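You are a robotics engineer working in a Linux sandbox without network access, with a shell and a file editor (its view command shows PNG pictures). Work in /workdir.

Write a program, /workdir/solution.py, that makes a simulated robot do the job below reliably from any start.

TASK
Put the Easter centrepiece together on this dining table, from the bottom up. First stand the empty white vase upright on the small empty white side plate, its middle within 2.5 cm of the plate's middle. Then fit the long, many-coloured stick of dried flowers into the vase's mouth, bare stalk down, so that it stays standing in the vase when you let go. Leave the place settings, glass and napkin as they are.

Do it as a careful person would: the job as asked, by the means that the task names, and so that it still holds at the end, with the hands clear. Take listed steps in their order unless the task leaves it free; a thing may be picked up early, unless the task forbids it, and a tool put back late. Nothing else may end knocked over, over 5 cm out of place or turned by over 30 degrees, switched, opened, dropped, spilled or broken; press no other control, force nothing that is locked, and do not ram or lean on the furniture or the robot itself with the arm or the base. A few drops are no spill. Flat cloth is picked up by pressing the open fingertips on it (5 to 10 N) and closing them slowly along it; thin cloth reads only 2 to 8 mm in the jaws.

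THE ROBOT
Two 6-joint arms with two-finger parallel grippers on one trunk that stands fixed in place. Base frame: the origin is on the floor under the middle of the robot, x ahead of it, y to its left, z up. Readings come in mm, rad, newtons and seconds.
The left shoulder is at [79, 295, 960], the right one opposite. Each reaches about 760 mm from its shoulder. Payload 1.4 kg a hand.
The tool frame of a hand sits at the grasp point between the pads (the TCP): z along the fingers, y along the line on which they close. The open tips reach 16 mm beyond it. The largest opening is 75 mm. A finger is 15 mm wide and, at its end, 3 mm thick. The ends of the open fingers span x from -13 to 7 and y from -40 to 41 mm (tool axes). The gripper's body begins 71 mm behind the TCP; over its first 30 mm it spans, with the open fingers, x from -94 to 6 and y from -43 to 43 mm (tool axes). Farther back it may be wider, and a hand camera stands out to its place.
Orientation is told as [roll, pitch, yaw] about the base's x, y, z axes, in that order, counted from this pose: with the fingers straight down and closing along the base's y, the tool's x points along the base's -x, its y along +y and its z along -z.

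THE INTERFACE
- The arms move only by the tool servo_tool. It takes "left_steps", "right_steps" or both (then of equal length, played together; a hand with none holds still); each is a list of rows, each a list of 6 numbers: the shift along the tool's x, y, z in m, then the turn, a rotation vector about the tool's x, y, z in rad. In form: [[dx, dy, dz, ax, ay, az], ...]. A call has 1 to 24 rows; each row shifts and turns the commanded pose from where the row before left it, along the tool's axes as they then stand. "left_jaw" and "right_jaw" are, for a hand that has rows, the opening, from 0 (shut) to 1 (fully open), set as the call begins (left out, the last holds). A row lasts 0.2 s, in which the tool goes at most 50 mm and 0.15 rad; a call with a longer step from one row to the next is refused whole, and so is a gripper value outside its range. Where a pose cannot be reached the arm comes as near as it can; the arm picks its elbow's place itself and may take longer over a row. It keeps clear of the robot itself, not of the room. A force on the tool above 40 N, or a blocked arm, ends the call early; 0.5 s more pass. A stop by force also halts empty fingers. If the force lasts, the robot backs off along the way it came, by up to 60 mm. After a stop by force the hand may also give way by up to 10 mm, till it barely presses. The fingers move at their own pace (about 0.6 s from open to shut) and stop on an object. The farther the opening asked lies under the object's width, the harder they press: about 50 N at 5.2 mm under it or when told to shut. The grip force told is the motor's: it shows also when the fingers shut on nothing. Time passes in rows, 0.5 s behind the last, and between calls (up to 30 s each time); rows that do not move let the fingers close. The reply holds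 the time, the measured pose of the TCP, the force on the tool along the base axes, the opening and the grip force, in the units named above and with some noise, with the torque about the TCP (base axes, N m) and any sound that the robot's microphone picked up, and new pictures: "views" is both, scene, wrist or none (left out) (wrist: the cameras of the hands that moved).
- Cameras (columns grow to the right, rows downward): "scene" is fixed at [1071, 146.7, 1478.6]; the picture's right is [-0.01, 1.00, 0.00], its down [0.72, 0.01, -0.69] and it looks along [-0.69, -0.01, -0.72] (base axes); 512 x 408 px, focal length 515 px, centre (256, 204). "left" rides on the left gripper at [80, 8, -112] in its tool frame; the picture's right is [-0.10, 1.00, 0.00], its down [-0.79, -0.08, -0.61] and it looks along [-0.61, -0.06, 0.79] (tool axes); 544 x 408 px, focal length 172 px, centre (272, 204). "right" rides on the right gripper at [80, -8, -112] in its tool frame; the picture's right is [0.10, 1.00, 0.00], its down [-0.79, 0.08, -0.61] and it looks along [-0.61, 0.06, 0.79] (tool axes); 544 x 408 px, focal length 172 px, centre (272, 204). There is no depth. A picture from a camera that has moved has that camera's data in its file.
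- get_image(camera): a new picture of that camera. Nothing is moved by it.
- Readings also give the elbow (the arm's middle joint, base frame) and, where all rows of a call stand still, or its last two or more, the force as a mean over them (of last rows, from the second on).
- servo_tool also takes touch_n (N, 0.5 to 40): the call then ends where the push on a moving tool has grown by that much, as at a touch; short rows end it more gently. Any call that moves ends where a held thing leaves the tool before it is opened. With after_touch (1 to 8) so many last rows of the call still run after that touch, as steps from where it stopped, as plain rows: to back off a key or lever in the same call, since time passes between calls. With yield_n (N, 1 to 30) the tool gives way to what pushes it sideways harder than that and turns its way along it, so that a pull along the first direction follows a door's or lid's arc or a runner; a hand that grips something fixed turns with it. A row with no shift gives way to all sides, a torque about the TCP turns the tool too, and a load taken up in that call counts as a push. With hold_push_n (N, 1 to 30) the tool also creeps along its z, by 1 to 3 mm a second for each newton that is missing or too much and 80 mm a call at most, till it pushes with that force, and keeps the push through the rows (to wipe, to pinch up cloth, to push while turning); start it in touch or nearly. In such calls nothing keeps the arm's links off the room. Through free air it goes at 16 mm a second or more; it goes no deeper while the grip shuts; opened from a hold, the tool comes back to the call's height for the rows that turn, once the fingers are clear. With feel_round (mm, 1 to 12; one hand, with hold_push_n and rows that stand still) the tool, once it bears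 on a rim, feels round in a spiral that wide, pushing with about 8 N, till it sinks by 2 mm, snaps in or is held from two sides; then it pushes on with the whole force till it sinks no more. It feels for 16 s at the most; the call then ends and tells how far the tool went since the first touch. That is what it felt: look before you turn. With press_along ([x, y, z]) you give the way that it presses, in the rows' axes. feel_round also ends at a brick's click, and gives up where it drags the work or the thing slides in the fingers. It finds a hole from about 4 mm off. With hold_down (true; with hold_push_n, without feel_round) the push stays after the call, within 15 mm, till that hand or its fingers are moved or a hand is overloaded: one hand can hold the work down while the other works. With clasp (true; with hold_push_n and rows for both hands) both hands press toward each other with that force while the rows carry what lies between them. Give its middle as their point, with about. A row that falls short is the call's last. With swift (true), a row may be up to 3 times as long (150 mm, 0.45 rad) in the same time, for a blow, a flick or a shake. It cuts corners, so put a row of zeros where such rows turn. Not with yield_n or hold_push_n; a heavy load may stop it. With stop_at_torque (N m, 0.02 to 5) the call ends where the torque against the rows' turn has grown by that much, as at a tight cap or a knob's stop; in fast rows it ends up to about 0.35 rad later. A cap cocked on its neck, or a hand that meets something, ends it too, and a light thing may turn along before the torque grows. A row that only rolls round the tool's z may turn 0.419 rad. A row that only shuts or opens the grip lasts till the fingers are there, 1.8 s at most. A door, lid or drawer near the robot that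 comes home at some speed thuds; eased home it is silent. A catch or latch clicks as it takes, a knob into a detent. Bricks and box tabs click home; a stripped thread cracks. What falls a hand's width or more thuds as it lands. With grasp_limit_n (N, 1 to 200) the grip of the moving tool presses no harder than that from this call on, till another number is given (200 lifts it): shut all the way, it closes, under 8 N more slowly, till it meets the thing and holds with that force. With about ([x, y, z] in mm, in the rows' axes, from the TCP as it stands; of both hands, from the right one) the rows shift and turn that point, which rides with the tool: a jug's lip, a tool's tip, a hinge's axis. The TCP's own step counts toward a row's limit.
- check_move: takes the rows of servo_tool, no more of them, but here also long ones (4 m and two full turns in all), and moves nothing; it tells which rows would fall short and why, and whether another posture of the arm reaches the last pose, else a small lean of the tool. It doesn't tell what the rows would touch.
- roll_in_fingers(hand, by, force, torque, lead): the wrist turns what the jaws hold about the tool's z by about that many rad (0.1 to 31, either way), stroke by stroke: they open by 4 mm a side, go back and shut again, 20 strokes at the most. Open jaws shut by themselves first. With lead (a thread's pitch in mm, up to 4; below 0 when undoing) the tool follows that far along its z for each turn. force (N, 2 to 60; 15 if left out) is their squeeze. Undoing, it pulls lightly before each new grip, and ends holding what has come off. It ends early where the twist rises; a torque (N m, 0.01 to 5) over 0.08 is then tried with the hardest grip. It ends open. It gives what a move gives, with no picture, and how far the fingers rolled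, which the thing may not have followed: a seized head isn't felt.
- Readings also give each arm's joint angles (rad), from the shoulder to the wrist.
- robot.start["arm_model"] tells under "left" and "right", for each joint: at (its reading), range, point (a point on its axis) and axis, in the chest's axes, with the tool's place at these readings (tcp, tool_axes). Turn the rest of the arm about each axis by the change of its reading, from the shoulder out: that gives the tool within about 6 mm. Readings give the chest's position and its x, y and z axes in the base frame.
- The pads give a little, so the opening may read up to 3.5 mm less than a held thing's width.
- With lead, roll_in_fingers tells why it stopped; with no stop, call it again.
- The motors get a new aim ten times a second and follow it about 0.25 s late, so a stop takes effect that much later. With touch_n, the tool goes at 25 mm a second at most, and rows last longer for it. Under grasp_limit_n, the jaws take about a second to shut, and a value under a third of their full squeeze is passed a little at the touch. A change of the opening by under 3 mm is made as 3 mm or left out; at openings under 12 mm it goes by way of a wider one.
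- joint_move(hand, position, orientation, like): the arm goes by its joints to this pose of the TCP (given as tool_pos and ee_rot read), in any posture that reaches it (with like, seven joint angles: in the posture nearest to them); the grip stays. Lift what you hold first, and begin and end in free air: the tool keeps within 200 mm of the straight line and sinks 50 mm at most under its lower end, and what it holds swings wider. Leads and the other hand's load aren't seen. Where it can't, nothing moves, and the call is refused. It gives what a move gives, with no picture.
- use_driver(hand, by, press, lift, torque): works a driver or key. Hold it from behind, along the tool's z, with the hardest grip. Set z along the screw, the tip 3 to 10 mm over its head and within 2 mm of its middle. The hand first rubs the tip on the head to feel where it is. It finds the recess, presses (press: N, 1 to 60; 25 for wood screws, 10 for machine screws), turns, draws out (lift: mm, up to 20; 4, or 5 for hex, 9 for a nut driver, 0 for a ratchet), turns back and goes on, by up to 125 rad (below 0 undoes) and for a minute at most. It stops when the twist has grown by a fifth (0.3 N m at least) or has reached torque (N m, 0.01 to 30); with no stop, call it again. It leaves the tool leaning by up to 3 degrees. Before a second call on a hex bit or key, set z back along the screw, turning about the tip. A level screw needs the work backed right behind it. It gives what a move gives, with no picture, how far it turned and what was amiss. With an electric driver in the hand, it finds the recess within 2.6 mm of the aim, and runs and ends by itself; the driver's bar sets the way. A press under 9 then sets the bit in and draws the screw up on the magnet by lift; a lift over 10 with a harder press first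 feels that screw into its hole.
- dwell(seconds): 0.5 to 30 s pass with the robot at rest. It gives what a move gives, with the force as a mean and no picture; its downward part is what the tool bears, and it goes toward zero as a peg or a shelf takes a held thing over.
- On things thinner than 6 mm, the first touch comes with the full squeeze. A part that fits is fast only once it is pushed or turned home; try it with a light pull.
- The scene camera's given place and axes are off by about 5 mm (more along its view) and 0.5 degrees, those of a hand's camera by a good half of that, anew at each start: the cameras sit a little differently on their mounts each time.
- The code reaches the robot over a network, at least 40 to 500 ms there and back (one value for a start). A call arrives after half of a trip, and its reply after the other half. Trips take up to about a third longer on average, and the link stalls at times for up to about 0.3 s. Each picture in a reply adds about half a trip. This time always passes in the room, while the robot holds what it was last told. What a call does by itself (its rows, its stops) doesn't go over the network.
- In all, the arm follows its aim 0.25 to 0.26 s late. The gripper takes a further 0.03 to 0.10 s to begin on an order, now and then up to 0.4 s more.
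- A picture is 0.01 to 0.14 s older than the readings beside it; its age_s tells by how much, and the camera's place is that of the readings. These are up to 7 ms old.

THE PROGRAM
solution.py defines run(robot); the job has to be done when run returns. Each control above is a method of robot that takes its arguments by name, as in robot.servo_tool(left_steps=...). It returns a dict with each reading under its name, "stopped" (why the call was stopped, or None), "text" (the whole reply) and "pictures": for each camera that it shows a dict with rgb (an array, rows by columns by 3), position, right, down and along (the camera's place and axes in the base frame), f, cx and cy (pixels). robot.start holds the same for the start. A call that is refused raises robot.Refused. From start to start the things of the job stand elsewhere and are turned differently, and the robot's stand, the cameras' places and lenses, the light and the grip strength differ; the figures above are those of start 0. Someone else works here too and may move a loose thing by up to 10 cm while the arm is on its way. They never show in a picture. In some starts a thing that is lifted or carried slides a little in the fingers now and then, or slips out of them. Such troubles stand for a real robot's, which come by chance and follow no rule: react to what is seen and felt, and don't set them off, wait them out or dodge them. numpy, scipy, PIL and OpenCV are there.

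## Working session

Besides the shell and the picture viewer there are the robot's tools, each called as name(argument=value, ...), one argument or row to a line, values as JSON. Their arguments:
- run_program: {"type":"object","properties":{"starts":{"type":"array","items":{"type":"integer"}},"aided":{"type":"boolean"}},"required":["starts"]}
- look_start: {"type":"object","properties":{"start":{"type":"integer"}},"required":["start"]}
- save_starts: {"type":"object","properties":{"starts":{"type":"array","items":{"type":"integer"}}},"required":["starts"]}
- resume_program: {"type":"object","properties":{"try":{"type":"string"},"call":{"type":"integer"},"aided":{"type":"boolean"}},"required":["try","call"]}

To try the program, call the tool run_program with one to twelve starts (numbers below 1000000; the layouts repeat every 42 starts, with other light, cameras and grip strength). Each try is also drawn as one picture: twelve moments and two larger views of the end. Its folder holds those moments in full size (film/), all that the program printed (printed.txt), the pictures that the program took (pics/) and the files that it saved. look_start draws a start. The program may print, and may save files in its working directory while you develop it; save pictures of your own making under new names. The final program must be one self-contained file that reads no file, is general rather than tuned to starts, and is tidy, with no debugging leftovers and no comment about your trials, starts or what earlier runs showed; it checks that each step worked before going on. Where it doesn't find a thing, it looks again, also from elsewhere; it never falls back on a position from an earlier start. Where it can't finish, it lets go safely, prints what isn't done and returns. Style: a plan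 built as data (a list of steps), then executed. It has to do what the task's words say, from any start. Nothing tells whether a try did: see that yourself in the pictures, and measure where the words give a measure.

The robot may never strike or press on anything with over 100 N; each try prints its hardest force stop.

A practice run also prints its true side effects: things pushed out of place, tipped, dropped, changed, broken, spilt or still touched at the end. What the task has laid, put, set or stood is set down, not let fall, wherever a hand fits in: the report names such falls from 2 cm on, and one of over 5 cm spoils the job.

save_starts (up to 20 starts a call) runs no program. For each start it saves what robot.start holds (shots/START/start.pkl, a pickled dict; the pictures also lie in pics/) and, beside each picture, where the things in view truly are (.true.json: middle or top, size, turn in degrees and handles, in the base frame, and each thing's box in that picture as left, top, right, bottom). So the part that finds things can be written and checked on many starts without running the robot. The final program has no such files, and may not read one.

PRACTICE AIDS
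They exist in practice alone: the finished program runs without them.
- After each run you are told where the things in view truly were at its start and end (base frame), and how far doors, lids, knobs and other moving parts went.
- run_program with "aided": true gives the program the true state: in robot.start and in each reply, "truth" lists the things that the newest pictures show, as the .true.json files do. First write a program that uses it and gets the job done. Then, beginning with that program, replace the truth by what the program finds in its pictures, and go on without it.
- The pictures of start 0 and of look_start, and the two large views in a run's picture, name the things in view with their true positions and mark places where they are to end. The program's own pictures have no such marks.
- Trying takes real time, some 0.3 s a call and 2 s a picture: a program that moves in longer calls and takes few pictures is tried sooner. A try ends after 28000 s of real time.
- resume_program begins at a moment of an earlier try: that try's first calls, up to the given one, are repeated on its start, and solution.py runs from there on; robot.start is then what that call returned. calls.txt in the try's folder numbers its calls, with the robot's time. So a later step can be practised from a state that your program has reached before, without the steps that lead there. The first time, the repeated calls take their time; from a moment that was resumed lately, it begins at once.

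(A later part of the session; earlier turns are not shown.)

```bash
cd /workdir && cat src/a_head.py src/e_motion.py
```

```text
"""Easter centrepiece: the vase goes on the side plate, then the flower stick into the vase.

Things are found by fitting their known shapes to the pictures. One hand works
while the other holds its camera on the plate as a second view. Lengths are in
mm and angles in rad, in the base frame unless a name says otherwise.
"""
from collections import namedtuple
from contextlib import suppress
from functools import lru_cache

import cv2
import numpy as np
from scipy.spatial.transform import Rotation

UP = np.array([0.0, 0.0, 1.0])

# ---------------------------------------------------------------- the things

TABLE = 760.0
SETTINGS_TOP = TABLE + 45
VASE_RADIUS, VASE_FOOT, VASE_BORE, VASE_HEIGHT, VASE_FLOOR = 52.1, 47.3, 46.8, 120.0, 6.0
VASE_WEIGHT = 2.8
PLATE_RADIUS, PLATE_HEIGHT, PLATE_WELL = 76.6, 16.0, 4.0
STICK_LENGTH, STICK_RADIUS, STICK_BALANCE = 358.0, 15.5, 205.0
# From the stalk's tip on: colour, start, end, radius within the petals' tips.
STICK_BANDS = (("straw", 0, 113, 4.5), ("purple", 113, 179, 11.7), ("magenta", 179, 212, 11.7),
               ("leaf", 212, 242, 11), ("straw", 242, 274, 11), ("purple", 274, 306, 10.3),
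               ("straw", 306, 353, 7.5))
# The napkin is a standing V; its x runs from the fold into the V, where the glass stands.
NAPKIN_HEIGHT, NAPKIN_WING = 155.0, (73.0, 98.0)
GLASS_OFFSET, GLASS_RADIUS, GLASS_HEIGHT = 75.0, 33.0, 135.0

Vase = namedtuple("Vase", "foot axis")
Stick = namedtuple("Stick", "tip along")
Napkin = namedtuple("Napkin", "fold heading")


class Setback(Exception):
    """A step did not go as planned; the job looks again and starts it anew."""


class Slip(Setback):
    """The fingers lost touch with what they held, for good or for a moment."""


class DeadEnd(Exception):
    """The hands are empty and clear, and there is no way to go on."""


# ------------------------------------------------------------------ geometry

def unit(v):
    return v / np.maximum(np.linalg.norm(v, axis=-1, keepdims=True), 1e-9)


def length(v):
    return np.linalg.norm(v, axis=-1)


def dot(a, b):
    return (a * b).sum(-1, keepdims=True)


def vector(x, y, z):
    return np.stack(np.broadcast_arrays(x, y, z), -1).astype(float)


def heading(angle):
    return vector(np.cos(angle), np.sin(angle), 0)


def bearing(v):
    return np.arctan2(v[..., 1], v[..., 0])


def turn(axis, angle):
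    """Rotation matrices about the x (0), y (1) or z (2) axis."""
    angle = np.asarray(angle, float)
    i, j = (axis + 1) % 3, (axis + 2) % 3
    m = np.zeros(angle.shape + (3, 3))
    m[..., axis, axis] = 1
    m[..., i, i] = m[..., j, j] = np.cos(angle)
    m[..., j, i], m[..., i, j] = np.sin(angle), -np.sin(angle)
    return m


def spin(rotvec):
    return Rotation.from_rotvec(rotvec).as_matrix()


def rotvec_of(matrix):
    return Rotation.from_matrix(matrix).as_rotvec()


def swing(a, b):
    """The shortest rotation that takes direction a to direction b."""
    axis = np.cross(a, b)
    return spin(unit(axis) * np.arctan2(length(axis), a @ b))


def apply(matrix, v):
    return (matrix @ v[..., None])[..., 0]


def grid(*axes):
    """Every combination of the given values, one flat array for each axis."""
    return [a.ravel() for a in np.meshgrid(*axes, indexing="ij")]


def degrees(start, stop, step):
    return np.radians(np.arange(start, stop + 1e-6, step))


def maximise(score, centre, spread, rounds=6, samples=200):
    """Cross-entropy search; score(points, progress) rates many points at once."""
    rng = np.random.default_rng(0)
    best = centre = np.array(centre, float)
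    factor = np.diag(np.array(spread, float))
    floor = 1e-4 * factor @ factor + 1e-12 * np.eye(len(centre))
    for k in range(rounds):
        points = centre + rng.standard_normal((samples, len(centre))) @ factor.T
        points[0], points[1] = centre, best
        values = score(points, k / (rounds - 1))
        elite = points[np.argsort(-values)[:samples // 8]]
        best, offsets, centre = elite[0], elite - centre, elite.mean(0)
        factor = np.linalg.cholesky(0.8 * offsets.T @ offsets / len(elite) + 0.2 * factor @ factor.T + floor)
    return best, float(values.max())



# -------------------------------------------------------------------- motion

FULL_OPENING, FULL_GRIP = 75.0, 200
JAW_PLAY = [1.0, 5.5], [0.8, -1.3]  # at these forces the jaws' aim lies this far above the opening that is read
JOINT_FRICTION = np.radians([0.18, 0.7, 0.42, 0.55, 0.3, 0.3])
JOINT_STIFFNESS = np.array([80.0, 80.0, 40.0, 10.0, 10.0, 10.0])
FAST, STEADY, SLOW = 35, 18, 8  # mm a row
STILL = [0.0] * 6


class Arm:
    """One arm, moved by its true joint angles.

    The commands lead these by the joints' friction, by the sag under a load
    and by a trim that the readings give.
    """

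    def __init__(self, robot, side, rig):
        self.robot, self.side, self.rig = robot, side, rig
        self.reply, self.opening, self.ordered = robot.start, FULL_OPENING, None
        self.weight, self.load_point, self.lead = 0.0, np.zeros(3), np.zeros(6)
        self.command, self.aim, self.trim = self.read_pose(), self.read_joints(), np.zeros(6)
        self.trail = []
        self.lens = View(side, robot.start["pictures"][side], self.aim)
        rig.find_mount(self.lens, self.read("width"))
        self.mount = Eye((self.lens.eye.position[0] - self.command.position) @ self.command.rotation,
                         self.lens.eye.axes[0] @ self.command.rotation)

    def read(self, name):
        return self.reply[f"{self.side}_{name}"]

    def read_pose(self):
        return Pose(np.array(self.read("tool_pos"), float),
                    Rotation.from_euler("xyz", self.read("ee_rot")).as_matrix() @ FINGERS_DOWN)

    def read_joints(self):
        return inverse(BASES[self.side], self.read_pose())

    @property
    def base(self):
        return BASES[self.side] + self.rig.errors_of(self.side)[ARM_SHIFT]

    @property
    def misreading(self):
        return self.rig.errors_of(self.side)[JOINTS]

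    @property
    def joints(self):
        return self.read_joints() + self.misreading

    @property
    def pose(self):
        return forward(self.base, self.joints)

    @property
    def goal(self):
        """The pose that the tool was last sent to."""
        return forward(self.base, self.aim + self.misreading)

    def margin(self, joints):
        """How far these angles are from the limits, both as they truly are and as they would be read."""
        return np.minimum(joint_margin(joints), joint_margin(joints - self.misreading))

    def solve(self, pose):
        return inverse(self.base, pose)

    def sag(self, joints):
        pose = forward(self.base, joints + np.vstack([np.zeros(6), 1e-3 * np.eye(6)]))
        heights = (pose.position + pose.rotation @ self.load_point)[:, 2]
        return self.weight * (heights[1:] - heights[0]) / JOINT_STIFFNESS

    def rows_to(self, aim, pace):
        self.lead = np.clip(self.lead + 2 * (aim - self.aim), -JOINT_FRICTION, JOINT_FRICTION)
        self.trim, self.aim = np.where(self.trim * (aim - self.aim) < 0, 0, self.trim), aim
        goal = forward(BASES[self.side], within_limits(aim + self.lead + self.trim + self.sag(aim)))
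        shift, twist = goal.position - self.command.position, rotvec_of(self.command.rotation.T @ goal.rotation)
        count = int(np.ceil(max(length(shift) / pace, 250 * length(twist) / pace, 1e-6)))
        rows = [[*map(float, (self.command.rotation @ spin(twist * k / count)).T @ shift / count / 1000),
                 *map(float, twist / count)] for k in range(count)]
        self.command = goal
        return rows

    def send(self, rows, **options):
        for k in range(0, len(rows), 24):
            jaw = {f"{self.side}_jaw": self.opening / FULL_OPENING} if self.opening != self.ordered else {}
            self.reply = self.robot.servo_tool(**{f"{self.side}_steps": rows[k:k + 24]}, **jaw, **options)
            self.ordered = self.opening
            if self.reply["stopped"] or "out of reach" in self.reply["text"]:
                self.command, self.aim, self.trim = self.read_pose(), self.read_joints(), np.zeros(6)
                reason = self.reply["stopped"] or "the arm fell short"
                raise (Slip if "left the tool" in reason else Setback)(reason)

    def follow(self, path, pace=FAST):
        aims = [joints - self.misreading for joints in path]
        self.trail += aims
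        self.send([row for aim in aims for row in self.rows_to(aim, pace)])

    def retrace(self):
        """Goes back to where the trail began, from as far along it as the hand has come."""
        come = np.argmin(length(np.array(self.trail) - self.aim))
        self.follow([aim + self.misreading for aim in self.trail[come::-1]], STEADY)

    def line(self, goal):
        """Joint angles along the straight way from the present aim to a pose."""
        start = self.goal
        shift, twist = goal.position - start.position, rotvec_of(goal.rotation @ start.rotation.T)
        t = np.linspace(0, 1, 2 + int(max(length(shift), 250 * length(twist)) / 7.5))[1:, None]
        return self.solve(Pose(start.position + t * shift, spin(t * twist) @ start.rotation))

    def move(self, goal, pace=STEADY):
        path = self.line(goal)
        if length(forward(self.base, within_limits(path[-1])).position - goal.position) > 8:
            raise Setback("the pose is out of reach")
        self.follow(path[::-1][::pace // SLOW][::-1], pace)

    def move_towards(self, goal, pace=STEADY):
        """Goes as far along the straight way as the joints allow."""
        path = self.line(goal)
        path = path[np.minimum.accumulate(self.margin(path)) >= min(0, self.margin(self.joints))]
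        self.follow(path[::-1][::pace // SLOW][::-1], pace)

    def miss(self):
        """From where the tool should be to where it is."""
        return self.read_pose().position - forward(BASES[self.side], self.aim).position

    def settle(self):
        """Trims the commands until the tool is where it should be."""
        for _ in range(2):
            if length(self.miss()) < 3:
                break
            self.trim = np.clip(self.trim + self.aim - self.read_joints(), -0.05, 0.05)
            self.send(self.rows_to(self.aim, SLOW))

    def bear(self, weight, point):
        """Takes up or gives off a load without moving the aim."""
        self.weight, self.load_point, self.trim = weight, point, np.zeros(6)
        self.send(self.rows_to(self.aim, SLOW))

    def await_jaws(self):
        for _ in range(6):
            width = self.read("width")
            self.send([STILL])
            if abs(self.read("width") - width) < 0.35:
                break

    def open_jaws(self, opening):
        self.opening = opening
        self.send([STILL] * 4)
        self.await_jaws()
        self.send([STILL], grasp_limit_n=FULL_GRIP)

    def shut_jaws(self, force):
        self.opening = 0.0
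        self.send([STILL] * 6, grasp_limit_n=force)
        self.await_jaws()

    def fix_jaws(self):
        """Keeps the fingers where they are; told to shut, they would follow up on a soft thing in steps that crush it."""
        self.opening = self.read("width") + np.interp(self.read("finger_force"), *JAW_PLAY)
        self.send([STILL])
```

```bash
cd /workdir && cat src/g_job.py
```

```text
# ------------------------------------------------------------------- the job

WORK_CENTRE, WORK_REACH, MOVED_REACH = np.array([550.0, 80.0]), 420, 130
# How far the vase may be off the plate's middle and lean: what is aimed at, and what will do at a pinch.
WELL_PLACED, PLACED = (12.0, np.radians(4.5)), (19.0, np.radians(9))
ATTEMPTS, SEARCHES, PLACINGS, DRAGS = 16, 5, 3, 4
LEEWAYS = (0, 6, 12, 20)
DRAG_PUSH, DRAG_SINK = 2.5, 3.0  # N and mm by which the fingertips bear on the stick that they draw
DRAG_COST = 12  # what a pull has to gain in merit

# How a thing is held: the jaws' force, the widths that they can read, and how far it can swivel and slide in them.
Hold = namedtuple("Hold", "force widths swivel slide")
HOLDS = {"vase": Hold(FULL_GRIP, (2.5, 26), 0.4, 16), "stick": Hold(1.7, (12, 40), 1.2, 32)}
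EMPTY_GRIP = 0.45  # N that fingers read at most when they touch nothing
DEEP_PINCH = 7.5  # a pinch that spans the wall's curve reads at least this width
FIRM_GRIP, LEVER_GRIP = 0.9, 0.035  # N for lifting the stick, and more for each mm off its point of balance


class Job:
    """What is known of the table, and the steps that work on it."""

    def __init__(self, robot):
        self.robot, self.rig = robot, Rig()
        self.arms = {side: Arm(robot, side, self.rig) for side in BASES}
        self.things, self.seen, self.views, self.overviews = {}, set(), [], []
        self.calibrated, self.placings = {"scene"}, 0
        self.arm = self.holding = self.held = self.grip = self.pose_for = self.middle = None
        self.yaw = self.azimuth = self.twist = self.leeway = 0.0

    # Looking

    def take_pictures(self):
        reply = self.robot.servo_tool(left_steps=[STILL], right_steps=[STILL], views="both")
        for arm in self.arms.values():
            arm.reply = reply
            self.rig.doubt(arm.side, arm.read_joints())
        self.views = [View(camera, shot, self.arms[camera].read_joints() if camera in self.arms else None)
                      for camera, shot in reply["pictures"].items()]
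        self.rig.place(self.views)

    def search_area(self, name):
        if name not in self.seen:
            return WORK_CENTRE, WORK_REACH
        return KINDS[name].numbers(self.things[name])[:2], MOVED_REACH

    def locate(self, views):
        """The things that are not in a hand and that one picture at least shows well."""
        found = {"plate": locate_plate(views, *self.search_area("plate"))[0]}
        if self.holding != "vase":
            found["vase"] = locate_vase(views, *self.search_area("vase"), found["plate"])[0]
        if self.holding != "stick":
            sticks = [locate_lying_stick(views)] + ([locate_standing_stick(views, found["vase"])] if "vase" in found else [])
            found["stick"] = max(sticks, key=lambda stick: stick[1])[0]
        self.ratings = {name: np.round([KINDS[name].fit(view, view.eye, thing, 1)[0] for view in views], 2).tolist() for name, thing in found.items()}
        return {name: thing for name, thing in found.items()
                if any(KINDS[name].fit(view, view.eye, thing, 1)[0] > KINDS[name].least for view in views)}

    def look(self):
        """Updates the things and the calibration from new pictures."""
        self.take_pictures()
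        seen = self.locate([view for view in self.views if view.camera in self.calibrated])
        marks = {name: thing for name, thing in seen.items() if name != "stick" or thing.along[2] == 0}
        for view in self.views:
            if marks and view.camera in self.arms:
                self.rig.align(view, marks)
        sightings = [sight(view, name, thing) for view in self.views for name, thing in marks.items()]
        sightings = [s for s in sightings if s.rating > KINDS[s.name].least]
        if sightings:
            seen.update(self.rig.learn(sightings, marks))
            self.calibrated.update(s.view.camera for s in sightings)
        self.rig.place(self.views)
        self.things.update(seen)
        self.seen = set(seen)

    def room(self, arm, **changes):
        """The room around an arm, without what is held and with some things put elsewhere or left out."""
        other = next(other for other in self.arms.values() if other is not arm)
        things = {**self.things, **changes, self.holding: None}
        return Room(arm, other, [thing for thing in things.values() if thing is not None], self.leeway)

    def with_least_leeway(self, planner, name):
        """A plan that keeps the usual gaps or, where there is none, one that comes closer to the things."""
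        for self.leeway in LEEWAYS:
            merit, *plan = planner()
            if np.isfinite(merit):
                return plan
        raise Setback(f"the {name} is where no hand can take it")

    def find_napkin(self):
        """The napkin stands in the hands' way; it is looked for until two looks together leave no doubt."""
        if "plate" in self.things and (len(self.overviews) < 6 or "napkin" not in self.things):
            self.overviews = self.overviews[-6:] + self.views
            self.rig.place(self.overviews)
            napkin = locate_napkin(self.overviews, self.things["plate"], 300)
            if napkin:
                self.things["napkin"] = napkin

    def take_posts(self, shunned):
        """Takes both hands clear of the work, to where their cameras see it; tells whether one moved."""
        targets = np.vstack([np.atleast_2d(KINDS[name].marks(thing) if name in KINDS else thing.fold + 80 * UP)
                             for name, thing in self.things.items()] or [vector(*WORK_CENTRE, TABLE)])
        scene, moved = np.array(self.robot.start["pictures"]["scene"]["position"], float), False
        for arm in sorted(self.arms.values(), key=lambda arm: arm is not self.arm):
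            room = self.room(arm)
            post = plan_post(room, targets, scene, shunned)
            if post is not None:
                arm.opening, moved = FULL_OPENING, True
                arm.follow(plan_route(room, post, FULL_OPENING))
        self.arm = None
        return moved

    def survey(self):
        """Finds all things with the hands clear of them, from other places if need be."""
        shunned, self.leeway = [], 0
        self.look()
        self.find_napkin()
        for _ in range(SEARCHES):
            if self.take_posts(shunned) or shunned:
                self.look()
                self.find_napkin()
            missing = sorted(set(KINDS) - self.seen | {"napkin"} - set(self.things))
            if not missing:
                self.middle = runner_middle(next(view for view in self.views if view.camera == "scene"), self.things["plate"])
                return
            shunned = shunned[-4:] + [view.eye.position[0] for view in self.views if view.camera in self.arms]
        raise DeadEnd("not in sight: " + ", ".join(missing))

    def spot(self):
        return Vase(self.things["plate"] + PLATE_WELL * UP, UP)

    def vase_is_on_plate(self):
        vase, fussy = self.things["vase"], self.placings < PLACINGS and not self.stick_is_in_vase()
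        offset, lean = WELL_PLACED if fussy else PLACED
        middle = vase.foot + VASE_HEIGHT / 2 * vase.axis
        return length((middle - self.things["plate"])[:2]) < offset and vase.axis[2] > np.cos(lean)

    def stick_is_in_vase(self):
        return self.things["stick"].along[2] > 0.7

    # Moves that both things need

    def approach(self, name, opening):
        """Brings the open fingers close over a thing, looking twice on the way down; gives the pose for taking it."""
        arm, planned = self.arm, self.pose_for(self.things[name])
        arm.opening = opening
        arm.follow(plan_route(self.room(arm), arm.solve(hovering(planned, HOVER)), opening))
        for height, pace in ((NEAR, STEADY), (0.8 * NEAR, SLOW)):
            self.look()
            pose = self.pose_for(self.things[name])
            if name not in self.seen or length(pose.position - planned.position) > 25:
                raise Setback(f"the {name} is no longer where it was")
            arm.move(hovering(pose, height), pace)
        return pose

    def straddle(self, name, pose):
        self.arm.move(pose, SLOW)
        self.arm.settle()
        if length(self.arm.miss()) > 9:
            raise Setback(f"the fingers did not get around the {name}")

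    def close_on(self, name):
        self.arm.shut_jaws(HOLDS[name].force)
        if not HOLDS[name].widths[0] < self.arm.read("width") < HOLDS[name].widths[1]:
            raise Setback(f"the fingers missed the {name}")
        self.holding, self.arm.trail = name, [self.arm.aim]

    def feels(self, name):
        return self.arm.read("width") > HOLDS[name].widths[0] and self.arm.read("finger_force") > EMPTY_GRIP

    def check_hold(self):
        """Looks at the room and at how the thing sits in the fingers; gives where it is."""
        arm, name = self.arm, self.holding
        self.look()
        if not self.feels(name):
            raise Setback(f"the {name} has slipped out of the fingers")
        held, offset, rating = locate_held(self.views, arm.side, KINDS[name].fit, arm.pose, self.held, HOLDS[name])
        if rating < 0.6 * KINDS[name].least:
            raise Setback(f"it cannot be seen how the {name} sits in the fingers")
        self.held = held
        self.rig.shift(arm.side, offset)
        return carried(arm.pose, held)

    def release(self, opening):
        arm = self.arm
        self.things[self.holding], self.holding = carried(arm.pose, self.held), None
        if arm.weight:
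            arm.bear(0, arm.load_point)
        arm.open_jaws(opening)

    def rise(self):
        """Lifts the open hand off what it has let go."""
        arm = self.arm
        for goal in approach_poses(arm.goal)[1::-1]:
            arm.move_towards(goal)

    def put_back(self, name):
        """Takes a thing back to where it was picked up, for as long as the fingers feel it."""
        for _ in range(4):
            with suppress(Slip):
                self.arm.await_jaws()
                if self.feels(name):
                    self.arm.retrace()
                return

    def back_out(self):
        """After a setback: puts back what is held and lifts the hand clear."""
        arm, name = self.arm, self.holding
        self.seen, self.holding = set(), None
        if arm is None:
            return
        if name:
            self.put_back(name)
        arm.bear(0, arm.load_point)
        if arm.opening < STICK_OPENING and arm.opening != DRAG_OPENING:
            arm.open_jaws(PINCH_OPENING)
        if arm.pose.position[2] < TABLE + NAPKIN_HEIGHT + NEAR:
            self.rise()

    # The vase

    def best_pinch(self):
        """Merit, hold, heading and hand for taking the vase to the plate."""
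        return max(((*plan_pinch(self.room(arm, vase=None), self.things["vase"], self.spot()), arm)
                    for arm in self.arms.values()), key=lambda plan: plan[0])

    def reach_for_vase(self):
        self.held, self.yaw, self.arm = self.with_least_leeway(self.best_pinch, "vase")
        self.pose_for = lambda vase: pinch_pose(self.arm, self.held, vase, self.yaw)
        self.straddle("vase", self.approach("vase", PINCH_OPENING))

    def pinch_vase(self):
        arm = self.arm
        self.close_on("vase")
        for _ in range(2):
            if arm.read("width") < DEEP_PINCH:
                arm.open_jaws(PINCH_OPENING)
                self.rig.shift(arm.side, 5 * UP)
                arm.move(self.pose_for(self.things["vase"]), SLOW)
                self.close_on("vase")

    def lift_vase(self):
        arm = self.arm
        arm.bear(VASE_WEIGHT, self.held.foot + 0.45 * VASE_HEIGHT * self.held.axis)
        arm.move(hovering(arm.goal, TABLE + VASE_CARRY - self.things["vase"].foot[2]), SLOW)
        self.check_hold()

    def carry_vase(self):
        arm = self.arm
        for _ in range(4):
            room, spot = self.room(arm), self.spot()
            (self.yaw,), (merit,) = best_yaws(room, Vase(self.held.foot[None], self.held.axis[None]), spot)
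            if not np.isfinite(merit):
                raise Setback("the vase cannot be stood on the plate in this hold")
            arm.follow(plan_carry(room, self.held, spot.foot + (VASE_CARRY - PLATE_WELL) * UP, self.yaw), STEADY)
            arm.settle()
            vase = self.check_hold()
            if "plate" in self.seen and length((vase.foot - self.spot().foot)[:2]) < 15 and vase.axis[2] > np.cos(0.1):
                return
        raise Setback("the vase did not get over the plate")

    def set_vase_down(self):
        arm, pose = self.arm, self.pose_for(self.spot())
        arm.move(raised(pose, 20), SLOW)
        arm.settle()
        arm.move(raised(pose, -3), SLOW)
        self.release(PINCH_OPENING)
        self.placings += 1
        self.rise()

    # The stick

    def best_pick(self, stick):
        """Merit, grip and hand for taking the stick to the vase."""
        return max(((*plan_stick_pick(self.room(arm, stick=None), stick, self.things["vase"], self.middle), arm)
                    for arm in self.arms.values()), key=lambda plan: plan[0])

    def reach_for_stick(self):
        """The fingertips feel for the table, so that they can close just clear of it.

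        They come to that height from above; the joints' friction then keeps the round stick from pushing them up.
        """
        arm, self.held = self.arm, stick_in_hand(self.grip)
        self.pose_for = lambda stick: grip_pose(self.grip, stick)
        pose = self.approach("stick", STICK_OPENING)
        touch = raised(pose, (STICK_OPENING / 2 - STICK_RADIUS) * abs(np.sin(self.grip.roll)) - TIP_CLEARANCE)
        arm.move(raised(touch, -6), SLOW)
        early = arm.pose.position[2] - touch.position[2]
        if early > 11:
            raise Setback("the fingers did not get down to the table")
        self.rig.shift(arm.side, -early * UP)
        arm.move(raised(pose, 12), SLOW)
        self.straddle("stick", pose)
        if arm.miss()[2] > 1:
            arm.move(raised(pose, -arm.miss()[2]), SLOW)

    def firm_up_grip(self):
        """A higher force limit would crush the flowers, so the jaws close anew until they stop at a firm grip."""
        arm = self.arm
        for slack in np.linspace(5, 9, 6):
            if arm.read("finger_force") > FIRM_GRIP + LEVER_GRIP * abs(self.grip.place - STICK_BALANCE):
                return
            arm.open_jaws(arm.read("width") + slack)
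            self.close_on("stick")

    def way_inward(self):
        """How far the stick would have to slide towards its tip to lie over the middle of the runner."""
        stick = self.things["stick"]
        return (stick.tip + STICK_BALANCE * stick.along - self.middle) @ stick.along

    def best_drags(self):
        """Merit, and plan and hand for each pull that draws the stick along itself to a better place for lifting it."""
        stick, rooms = self.things["stick"], [self.room(arm, stick=None) for arm in self.arms.values()]

        def worth(slide):
            return self.best_pick(slid(stick, slide))[0] - 0.15 * abs(slide - self.way_inward())

        slides = [way * far for way in (1, -1) for far in np.arange(30, free_run(rooms[0], self.views, stick, way), 30)]
        goal, done, drags = max([0, *slides], key=worth), [0], []
        while len(drags) < DRAGS:
            merit, drag, arm = max(((*plan_stick_drag(room, slid(stick, done[-1]), goal - done[-1]), room.arm)
                                    for room in rooms), key=lambda plan: plan[0])
            if not np.isfinite(merit):
                break
            drags.append((drag, arm))
            done.append(done[-1] + drag.stroke)
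        merits = [worth(slide) - DRAG_COST * count for count, slide in enumerate(done)]
        return max(merits), drags[:np.argmax(merits)]

    def drag_stick(self, drag, arm):
        self.arm, self.pose_for = arm, lambda stick: grip_pose(drag.first, stick)
        arm.move(raised(self.approach("stick", DRAG_OPENING), -DRAG_SINK), SLOW)
        arm.bear(-DRAG_PUSH, vector(0, 0, FINGERTIP))
        self.things["stick"] = slid(self.things["stick"], drag.stroke)
        arm.move_towards(raised(grip_pose(drag.last, self.things["stick"]), -DRAG_SINK), SLOW)
        arm.bear(0, arm.load_point)
        self.rise()

    def draw_stick_inward(self):
        """Draws the stick away from the table's edge and from its neighbours, so that it can be taken in the middle."""
        for _ in range(DRAGS):
            drags, = self.with_least_leeway(self.best_drags, "stick")
            if not drags:
                return
            self.drag_stick(*drags[0])
            self.survey()

    def lift_stick(self):
        self.grip, self.arm = self.with_least_leeway(lambda: self.best_pick(self.things["stick"]), "stick")
        self.reach_for_stick()
        self.close_on("stick")
        self.firm_up_grip()
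        self.arm.fix_jaws()
        for pose in plan_stick_lift(self.room(self.arm), self.held, self.way_inward()):
            self.arm.move_towards(pose)
        self.check_hold()

    def raise_stick_over_vase(self):
        arm = self.arm
        for _ in range(5):
            room, vase = self.room(arm), self.things["vase"]
            merit, self.azimuth, self.twist = plan_insertion(room, self.held, vase, arm.joints, self.middle)
            if not np.isfinite(merit) or not self.vase_is_on_plate():
                raise Setback("the stick cannot be stood in the vase")
            arm.follow(plan_route(room, arm.solve(self.insertion()[0]), 0, self.held), STEADY)
            self.check_hold()
            poses = self.insertion()
            if ("vase" in self.seen and length(poses[0].position - arm.pose.position) < 25
                    and insertion_gap(self.room(arm), poses) > TIGHT / 2):
                return
        raise Setback("the stick did not get over the vase")

    def insertion(self):
        return insertion_poses(self.held, self.things["vase"], self.azimuth, self.twist)

    def stand_stick_in_vase(self):
        arm, (over, inside, leaning) = self.arm, self.insertion()
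        arm.move(over, SLOW)
        arm.move(inside, SLOW)
        tip = self.check_hold().tip - self.things["vase"].foot
        if length(tip[:2]) > VASE_BORE or tip[2] > VASE_HEIGHT:
            raise Setback("the stalk did not go into the vase")
        arm.move(self.insertion()[-1], SLOW)
        self.release(FULL_OPENING)
        arm.move_towards(withdrawn(arm.goal))


Goal = namedtuple("Goal", "wording reached steps")
PLAN = [
    Goal("stand the vase on the side plate", Job.vase_is_on_plate,
         [Job.reach_for_vase, Job.pinch_vase, Job.lift_vase, Job.carry_vase, Job.set_vase_down]),
    Goal("stand the flower stick in the vase", Job.stick_is_in_vase,
         [Job.draw_stick_inward, Job.lift_stick, Job.raise_stick_over_vase, Job.stand_stick_in_vase]),
]


def run(robot):
    job, pending, upset = Job(robot), PLAN, False
    for attempt in range(ATTEMPTS + 1):
        try:
            if upset:
                job.back_out()
            upset = False
            job.survey()
            pending = [goal for goal in PLAN if not goal.reached(job)]
            if not pending or attempt == ATTEMPTS:
                break
            for step in pending[0].steps:
                step(job)
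        except (Setback, robot.Refused) as setback:
            print("Setback:", setback)
            upset = True
        except DeadEnd as dead_end:
            print("Giving up:", dead_end)
            break
    for goal in pending:
        print("Not done:", goal.wording)
```

```bash
cd /workdir && cat src/f_planning.py
```

```text
# ------------------------------------------------------------------ planning

ROOMY, TIGHT = 45.0, 12.0
FINGERTIP = 16.0
PLINTH_FRONT, PLINTH_TOP = 155.0, 880.0
MAST = [0, 0, 50, 0, 2000, 0]
# Balls that cover the hand, in the tool frame: x, y, z, radius. A finger's y counts from its pad.
FINGER_BALLS = np.array([[0, 2, 8, 8], [-8, 4, -12, 14], [-2, 8, -33, 12], [-29, 7, -31, 16],
                         [-3, 14, -57, 15], [-33, 13, -55, 18], [-65, 13, -55, 26]])
BODY_BALLS = np.array([[-12, -25, -75, 21], [-12, 25, -75, 21], [-75, -25, -75, 22], [-75, 25, -75, 22],
                       [-44, 0, -110, 30], [-44, 0, -150, 30], [-44, 0, -185, 32], [-95, 0, -170, 40],
                       [25, 0, -125, 8], [55, 0, -125, 8], [87, 0, -123, 18]])
# Balls on the upper arm, the forearm and the wrist: link, share of its length, radius.
LINK_BALLS = ((0, 0.4, 50), (0, 0.7, 50), (1, 0, 55), (1, 0.25, 55), (1, 0.5, 50), (1, 0.75, 45), (2, 0, 42), (2, 1, 38))
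# Balls along a thing's axis: distance from its foot or tip, radius.
AXIS_BALLS = {Vase: np.array([[50, 52], [85, 53], [110, 53]]),
              Stick: np.array([[s, 5 if s < 110 else STICK_RADIUS] for s in np.linspace(5, 345, 15)])}

HOVER, NEAR, WITHDRAW = 95.0, 40.0, 90.0
VASE_CARRY, PINCH_OPENING, PINCH_WIDTH, PINCH_SHORTFALL = 40.0, 52.0, 14.0, 27.0
STICK_LIFT, STICK_OPENING, DRAG_OPENING, TIP_CLEARANCE = 105.0, 48.0, 19.0, 4.0
# The stick's way into the vase: its lean, its tip's offset towards the lean, its tip's height over the foot.
INSERTION = ((np.radians(12), -5, 160), (np.radians(18), -18, 70), (np.radians(27), -33, VASE_FLOOR + 2))


def with_radius(centres, radius):
    return np.concatenate([centres, np.broadcast_to(radius, centres.shape[:-1])[..., None]], -1)


def thing_balls(thing):
    (origin, axis), (places, radii) = thing, AXIS_BALLS[type(thing)].T
    return with_radius(origin[..., None, :] + places[:, None] * axis[..., None, :], radii)


def arm_balls(base, joints, opening):
    """The balls of the fingers, and those of the rest of the arm."""
    places, pose = skeleton(base, joints)
    fingers = np.vstack([(FINGER_BALLS + [0, opening / 2, 0, 0]) * [1, sign, 1, 1] for sign in (-1, 1)])
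    links = np.stack([with_radius(places[k] + share * (places[k + 1] - places[k]), radius)
                      for k, share, radius in LINK_BALLS], -2)
    fingers, body = (with_radius(in_base(pose, balls[:, :3]), balls[:, 3]) for balls in (fingers, BODY_BALLS))
    return fingers, np.concatenate([body, links], -2)


def columns_of(thing):
    """A thing as upright columns: x, y, radius, bottom, top, rounding."""
    if isinstance(thing, Vase):
        return [[*(thing.foot + VASE_HEIGHT * thing.axis)[:2], VASE_RADIUS, 0, thing.foot[2] + VASE_HEIGHT, 0]]
    if isinstance(thing, Stick):
        return ball_columns(thing_balls(thing))
    if isinstance(thing, Napkin):
        inward = heading(thing.heading)
        wings = [NAPKIN_WING[0] * inward + sign * NAPKIN_WING[1] * np.cross(UP, inward) for sign in (-1, 1)]
        return ([[*(thing.fold + t * wing)[:2], 4, 0, TABLE + (1 - t) * NAPKIN_HEIGHT, 0]
                 for wing in wings for t in np.linspace(0, 0.9, 6)]
                + [[*(thing.fold + GLASS_OFFSET * inward)[:2], GLASS_RADIUS, 0, TABLE + GLASS_HEIGHT, 0]])
    return [[*thing[:2], PLATE_RADIUS, 0, TABLE + PLATE_HEIGHT, 0]]


def ball_columns(balls):
    return [[x, y, 0, z, z, radius] for x, y, z, radius in balls]


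class Room:
    """One arm among the things, the other arm and the robot's own stand. The leeway adds to the gaps at the things."""

    def __init__(self, arm, other, things, leeway):
        self.arm = arm
        own = [MAST, *ball_columns(np.vstack(arm_balls(other.base, other.joints, 0)) + [0, 0, 0, 20])]
        loose = [[*column[:-1], column[-1] - leeway] for thing in things for column in columns_of(thing)]
        self.columns = np.array(own + loose, np.float32)

    def gap(self, balls, floor):
        x, y, z, radius = np.moveaxis(balls.astype(np.float32), -1, 0)
        gap = np.minimum(z - floor, np.hypot(np.maximum(x - PLINTH_FRONT, 0), np.maximum(z - PLINTH_TOP, 0)))
        for cx, cy, size, bottom, top, rounding in self.columns:
            out, off = np.sqrt((x - cx) ** 2 + (y - cy) ** 2) - size, np.maximum(z - top, bottom - z)
            gap = np.minimum(gap, np.sqrt(np.maximum(out, 0) ** 2 + np.maximum(off, 0) ** 2)
                             + np.minimum(np.maximum(out, off), 0) - rounding)
        return (gap - radius).min(-1)

    def arm_gap(self, joints, opening, held=None, floors=(SETTINGS_TOP, SETTINGS_TOP)):
        """The least gap around the arm and what it holds; nearness to a joint's limit counts as a small gap."""
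        gap = np.minimum(600 * self.arm.margin(joints), 3 * ROOMY)
        fingers, rest = arm_balls(self.arm.base, joints[gap > -ROOMY], opening)
        gaps = [gap[gap > -ROOMY], self.gap(fingers, floors[0]), self.gap(rest, floors[1])]
        if held is not None:
            balls = thing_balls(held)
            centres = in_base(forward(self.arm.base, joints[gap > -ROOMY]), balls[:, :3])
            gaps.append(self.gap(with_radius(centres, balls[:, 3]), floors[0]))
        gap[gap > -ROOMY] = np.min(gaps, axis=0)
        return gap

    def pose_gap(self, poses, opening):
        """The least gap over several poses of a hand that may come down to the table."""
        return self.arm_gap(np.array([self.arm.solve(pose) for pose in poses]), opening, floors=(0, TABLE + 20)).min(0)


def raised(pose, height):
    return Pose(pose.position + height * UP, pose.rotation)


def hovering(pose, height):
    """Over a pose, and drawn back the more the fingers tilt."""
    return Pose(pose.position + height * (UP - 0.42 * pose.rotation[..., 2] * [1, 1, 0]), pose.rotation)


def approach_poses(pose):
    return [hovering(pose, HOVER), hovering(pose, NEAR), pose]


def withdrawn(pose):
    return Pose(pose.position - WITHDRAW * pose.rotation[..., 2], pose.rotation)


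def pick(arrays, index):
    return type(arrays)(*(a[index] for a in arrays))


def hand_pose(held, point, attitude):
    """The tool's pose that has a held thing's foot or tip at this point and its axis along the attitude's z."""
    origin, axis = held
    side = unit(np.array([0.0, 1.0, 0.0]) - axis * axis[..., 1:2])
    rotation = attitude @ np.stack([np.cross(side, axis), side, axis], -2)
    return Pose(point - apply(rotation, origin), rotation)


def clear_path(start, goal, spread, gaps):
    """The straight way between two sets of numbers, bent as little as keeps it clear."""
    t, spread = np.linspace(0, 1, 21)[:, None], np.tile(spread, 2)

    def paths(x):
        once, twice = np.split(x[:, None], 2, axis=-1)
        return start + t * (goal - start) + np.sin(np.pi * t) * once + np.sin(2 * np.pi * t) * twice

    def score(x, _):
        return -(np.maximum(ROOMY - gaps(paths(x)), 0) ** 2).mean(1) - 3 * ((x / spread) ** 2).sum(1)

    best = -np.inf, None
    for scale, samples, enough in ((1, 96, 2 * TIGHT), (2.5, 400, 1.5 * TIGHT)):
        path = paths(maximise(score, 0 * spread, scale * spread, rounds=9, samples=samples)[0][None])
        gap = gaps(path)[0]
        best = max(best, (gap.min(), path[0, 1:]), key=lambda found: found[0])
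        if best[0] > min(enough, gap[0] - 3, gap[-1] - 3):
            return best[1]
    raise Setback("no clear way")


def plan_route(room, goal, opening, held=None):
    path = clear_path(room.arm.joints, goal, np.array([0.15, 0.2, 0.25, 0.25, 0.25, 0.25]),
                      lambda joints: room.arm_gap(joints, opening, held))
    return path[::-1][::int(np.clip(1.4 / np.abs(path - path[-1]).max(), 1, 20))][::-1]


def plan_post(room, targets, scene, shunned):
    """Joint angles at which a hand's camera sees the targets and the arm hinders neither work nor the scene camera."""
    arm = room.arm
    sights = unit(scene - targets)

    def score(joints, _=None):
        pose = forward(arm.base, joints)
        eye = Eye(pose.position + pose.rotation @ arm.mount.position, arm.mount.axes @ pose.rotation.transpose(0, 2, 1))
        u, v = np.moveaxis(arm.lens.project(eye, targets[None]) / [arm.lens.width, arm.lens.height], -1, 0)
        seen = ramp(np.min([u, 1 - u, v, 0.43 - v], axis=0), -0.15, 0.04).mean(1)
        balls = np.concatenate(arm_balls(arm.base, joints, 0), -2)[..., None, :]
        offsets, radius = balls[..., :3] - targets, balls[..., 3]
        hindrance = [(length(offsets[..., :2]) - radius).min((1, 2)) - 230,
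                     (np.sign(arm.base[1]) * balls[..., 1] - radius).min((1, 2)) - 220,
                     (length(offsets - sights * dot(offsets, sights)) - radius).min((1, 2)) - 50,
                     2 * (room.arm_gap(joints, FULL_OPENING) - 90), eye.position[:, 2] - 1030,
                     *(length(eye.position - place) - 150 for place in shunned)]
        return (300 * seen - 0.15 * length(eye.position[:, None] - targets).mean(1) + np.minimum(hindrance, 0).sum(0)
                - 4 * length(joints - arm.joints))

    seeds = np.random.default_rng(0).uniform([-1.3, -1.2, 0.6, -1.3, -1.3, -1.5], [1.3, 0.8, 2.6, 1.3, 1.3, 1.5], (3000, 6))
    values = score(seeds)
    joints, best = max((maximise(score, seeds[k], np.full(6, 0.15), rounds=8, samples=120)
                        for k in np.argsort(-values)[:3]), key=lambda found: found[1])
    return joints if best > score(arm.joints[None])[0] + 15 else None


# The vase is pinched by its wall, at the side, with the fingers tilted as much as the reach needs.

def rim_pinches():
    """The vase in the tool's frame for each pinch, and how awkward that pinch is."""
    tilts = np.r_[degrees(27, 75, 3), np.radians([75, 75, 75])]
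    depths = np.r_[np.interp(tilts[:-3], np.radians([30, 45, 58, 66, 75]), [27, 23, 17, 13, 8]), 5, 2, -1]
    side, k = grid([-1, 1], np.arange(len(tilts)))
    tilt, depth = tilts[k], depths[k]
    ahead = (7 / np.cos(tilt) + depth * np.tan(tilt) - 13) / 2
    to_tool = FINGERS_DOWN @ turn(1, tilt)
    foot = apply(to_tool, -vector(ahead, side * (VASE_RADIUS - PINCH_WIDTH / 2), VASE_HEIGHT - depth))
    return Vase(foot, to_tool @ UP), 80 * (tilt - np.radians(42)) ** 2 + 5 * np.maximum(8 - depth, 0)


def best_yaws(room, held, vase):
    """For each hold of the vase: the best heading for the hand with the vase standing so, and its merit."""
    swivel = degrees(-90, 90, 7.5)
    yaws = bearing(vase.foot - room.arm.base) + swivel
    pose = hand_pose(Vase(held.foot[:, None], held.axis[:, None]), vase.foot, swing(UP, vase.axis) @ turn(2, yaws))
    gaps = room.pose_gap(approach_poses(pose), PINCH_OPENING)
    merits = np.where(gaps > TIGHT, np.minimum(gaps, ROOMY) - 8 * swivel ** 2, -np.inf)
    return yaws[merits.argmax(1)], merits.max(1)


def plan_pinch(room, vase, spot):
    """Merit, hold and the hand's heading for taking the vase to a spot, also if the arm falls a little short."""
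    held, awkward = rim_pinches()
    leaving, outward = best_yaws(room, held, spot)[1], heading(bearing(vase.foot - room.arm.base))
    for shortfall in range(0, 50, 5):
        yaws, taking = best_yaws(room, held, Vase(vase.foot - shortfall * outward, vase.axis))
        merits = taking + leaving - awkward - 5 * shortfall
        if np.isfinite(merits.max()):
            break
    return merits.max(), pick(held, merits.argmax()), yaws[merits.argmax()]


def pinch_pose(arm, held, vase, yaw):
    """At the end of its reach the hand stays a little short; the closing fingers then draw the vase into line."""
    for shortfall in np.linspace(0, PINCH_SHORTFALL, 10):
        pose = hand_pose(held, vase.foot - shortfall * heading(yaw), swing(UP, vase.axis) @ turn(2, yaw))
        if arm.margin(arm.solve(pose)) > 0.01:
            break
    return pose


def plan_carry(room, held, foot, yaw):
    """The way of the upright vase from where it hangs to this place and heading."""
    arm = room.arm
    start = np.r_[in_base(arm.pose, held.foot[None])[0], bearing(arm.pose.rotation[:, 1]) - np.pi / 2]
    start[3] = yaw + (start[3] - yaw + np.pi) % (2 * np.pi) - np.pi

    def joints(x):
        return arm.solve(hand_pose(held, x[..., :3], turn(2, x[..., 3])))

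    def gaps(x):
        pose = forward(arm.base, joints(x))
        balls = thing_balls(Vase(x[..., :3], np.broadcast_to(UP, pose.position.shape)))
        return np.minimum(room.arm_gap(joints(x), 0), room.gap(balls, TABLE) + 15)

    return joints(clear_path(start, np.r_[foot, yaw], np.array([20, 20, 8, 0.25]), gaps))


# The stick is taken across its flowers, from above, with the fingertips just over the table. The bare stalk would snap.
# To be drawn along the table it needs no grip: the fingertips ride on top of it.

StickGrip = namedtuple("StickGrip", "place way lean roll depth")
Drag = namedtuple("Drag", "first last stroke")


def stick_grips(places):
    """Grips at these distances from the tip, with the hand either way round, leaning and rolled; and their awkwardness.

    The depth tells how far the fingertips reach past the stick's axis.
    """
    place, way, lean, roll = grid(places, [-1, 1], degrees(-20, 30, 10), degrees(-20, 20, 10))
    depth = (STICK_RADIUS - TIP_CLEARANCE - (STICK_RADIUS + 2) * np.abs(np.sin(roll))) / np.cos(roll)
    return StickGrip(place, way, lean, roll, depth), 15 * np.abs(roll) + 100 * roll ** 2 + 10 * np.abs(lean - 0.2)


def stick_in_hand(grip):
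    along = vector(grip.way * np.cos(grip.lean), 0, -np.sin(grip.lean))
    corner = np.maximum(7 * grip.way * np.sin(grip.lean), -3 * grip.way * np.sin(grip.lean))
    beyond = (corner - grip.depth) / np.cos(grip.lean)
    place = grip.place - np.maximum(beyond, 0) * np.sin(grip.lean)
    return Stick(vector(0, 0, FINGERTIP + beyond) - place[..., None] * along, along)


def grip_pose(grip, stick):
    attitude = turn(2, bearing(stick.along)) @ turn(1, np.arccos(stick.along[2]))
    return hand_pose(stick_in_hand(grip), stick.tip, attitude @ turn(2, grip.roll + np.pi * (grip.way > 0)))


def insertion_poses(held, vase, azimuth, twist):
    return [hand_pose(held, vase.foot + offset * heading(azimuth) + height * UP,
                      turn(2, azimuth) @ turn(1, lean) @ turn(2, twist)) for lean, offset, height in INSERTION]


def insertion_gap(room, poses):
    return room.pose_gap([*poses, withdrawn(poses[-1])], FULL_OPENING)


def plan_insertion(room, held, vase, joints, middle):
    """Merit, the way that the stick will lean and the hand's twist about it.

    The pose is near the given joint angles, and the stick leans towards the table's middle, where it is safe to fall.
    """
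    azimuth, twist = grid(degrees(0, 345, 15), degrees(0, 345, 15))
    poses = insertion_poses(held, vase, azimuth, twist)
    gaps = insertion_gap(room, poses)
    awkward = 6 * length(room.arm.solve(poses[0]) - joints) - 8 * np.cos(azimuth - bearing(middle - vase.foot))
    merits = np.where(gaps > TIGHT, np.minimum(gaps, ROOMY) - awkward, -np.inf)
    return merits.max(), azimuth[merits.argmax()], twist[merits.argmax()]


def plan_stick_pick(room, stick, vase, middle):
    """Merit and grip for lifting the stick, best at its point of balance, and standing it in the vase."""
    grips, awkward = stick_grips([182, 205, 228, 257, 289])
    pose = grip_pose(grips, stick)
    gaps = room.pose_gap([*approach_poses(pose), hovering(pose, STICK_LIFT)], STICK_OPENING)
    awkward = awkward + 0.4 * np.abs(grips.place - STICK_BALANCE)
    merits = np.where(gaps > 1.5 * TIGHT, np.minimum(gaps, ROOMY) - awkward, -np.inf)
    best = -np.inf, None
    for rank, k in enumerate(np.argsort(-merits)[:min(24, np.isfinite(merits).sum())]):
        if rank >= 5 and np.isfinite(best[0]):
            break
        grip = pick(grips, k)
        lifted = room.arm.solve(hovering(grip_pose(grip, stick), STICK_LIFT))
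        merit = merits[k] + plan_insertion(room, stick_in_hand(grip), vase, lifted, middle)[0]
        best = max(best, (merit, grip), key=lambda plan: plan[0])
    return best


def slid(stick, distance):
    return Stick(stick.tip - distance * stick.along, stick.along)


def plan_stick_lift(room, held, inward):
    """Poses that lift the stick and take it along itself towards the table's middle, as far as there is room."""
    pose = room.arm.goal
    along, poses = pose.rotation @ held.along, []
    for height in np.linspace(STICK_LIFT / 4, STICK_LIFT, 4):
        slides = np.linspace(0, np.clip(inward, -height, height), 12)[:, None]
        places = pose.position + height * UP - slides * along
        joints = room.arm.solve(Pose(places, np.broadcast_to(pose.rotation, (len(places), 3, 3))))
        clear = np.minimum.accumulate(room.arm_gap(joints, 2 * STICK_RADIUS, floors=(0, TABLE + 20))) > 1.5 * TIGHT
        poses.append(Pose(places[clear][-1], pose.rotation) if clear.any() else hovering(pose, height))
    return poses


def free_run(room, views, stick, way):
    """How far the stick can slide towards its tip (1) or its head (-1)."""
    reach = np.arange(25.0, 300.0, 10.0)
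    points = slid(stick, way * reach[:, None] - STICK_LENGTH * (way < 0)).tip
    free = bare_runner(views, points) & (room.gap(with_radius(points, TIGHT)[:, None], 0) > 0)
    return np.append(reach[~free], reach[-1])[0] - reach[0]


def plan_stick_drag(room, stick, distance):
    """Merit and plan of the best pull that draws the stick along itself, at most by this distance.

    To reach farther, the hand may lean over as it goes.
    """
    grips, awkward = stick_grips([130, 145, 165, 196, 226, 257, 289])
    grips = grips._replace(depth=np.full_like(grips.depth, -np.sqrt(STICK_RADIUS ** 2 - (DRAG_OPENING / 2) ** 2)))
    best = -np.inf, None
    for leaning in np.radians([0, 0.1, 0.15, 0.2, 0.25]):
        gaps = np.inf
        for stroke in np.linspace(0, distance, 1 + int(abs(distance) / 15)):
            leant = grips._replace(lean=grips.lean + leaning * stroke)
            gaps = np.minimum(gaps, room.pose_gap(approach_poses(grip_pose(leant, slid(stick, stroke))), DRAG_OPENING))
            ease = 2 * np.minimum(gaps, ROOMY) + 20 * np.minimum(gaps, TIGHT) - awkward - 10 * abs(leaning * stroke)
            merits = np.where((gaps > 0) & (np.abs(leant.lean) < 0.7), abs(stroke) + ease, -np.inf)
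            if abs(stroke) > 25 and merits.max() > best[0]:
                best = merits.max(), Drag(pick(grips, merits.argmax()), pick(leant, merits.argmax()), stroke)
    return best
```

resume_program(
  try="098_start127",
  call=55,
)

```text
start 127: the program ran to its end; ended at 197 s after 78 calls; force stops 0; side effects: none; picture: runs/099_start127/film.png
truly, at the start (base frame, mm): vase middle [643.0, 187.0, 820.0], turned 124.0 degrees; side plate middle [488.0, -64.0, 768.0], turned 135.0 degrees; dried flower palm middle [429.0, 12.0, 775.0], turned -135.0 degrees; folded daffodil napkin middle [374.0, 45.0, 837.0], turned -133.0 degrees; tall glass middle [352.0, 76.0, 828.0], turned 135.0 degrees; sausage slice middle [386.0, 353.0, 773.0], turned 135.0 degrees; soup plate middle [382.0, 322.0, 784.0], turned 126.0 degrees; glass charger plate middle [382.0, 325.0, 770.0], turned -154.0 degrees; boiled egg half middle [395.0, 309.0, 777.0], turned 39.0 degrees; fork middle [490.0, 498.0, 766.0], turned -48.0 degrees; soup spoon middle [206.0, 223.0, 766.0], turned -42.0 degrees
truly, at the end (base frame, mm): vase middle [490.0, -67.0, 824.0], turned 105.0 degrees; side plate middle [488.0, -64.0, 768.0], turned 135.0 degrees; dried flower palm middle [568.0, 152.0, 776.0], turned -132.0 degrees; folded daffodil napkin middle [374.0, 45.0, 837.0], turned -133.0 degrees; tall glass middle [352.0, 76.0, 828.0], turned 135.0 degrees; boiled egg half middle [395.0, 309.0, 777.0], turned 39.0 degrees; soup plate middle [382.0, 322.0, 784.0], turned 126.0 degrees; glass charger plate middle [382.0, 325.0, 770.0], turned -154.0 degrees; sausage slice middle [386.0, 353.0, 773.0], turned 135.0 degrees; sausage slice middle [794.0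, -57.0, 773.0], turned 135.0 degrees; glass charger plate middle [792.0, -85.0, 770.0], turned 118.0 degrees; soup plate middle [793.0, -84.0, 784.0], turned -70.0 degrees; soup spoon middle [206.0, 223.0, 766.0], turned -42.0 degrees; fork middle [682.0, -262.0, 766.0], turned 137.0 degrees; boiled egg half middle [806.0, -100.0, 777.0], turned 43.0 degrees; soup spoon middle [962.0, 18.0, 766.0], turned 136.0 degrees
```

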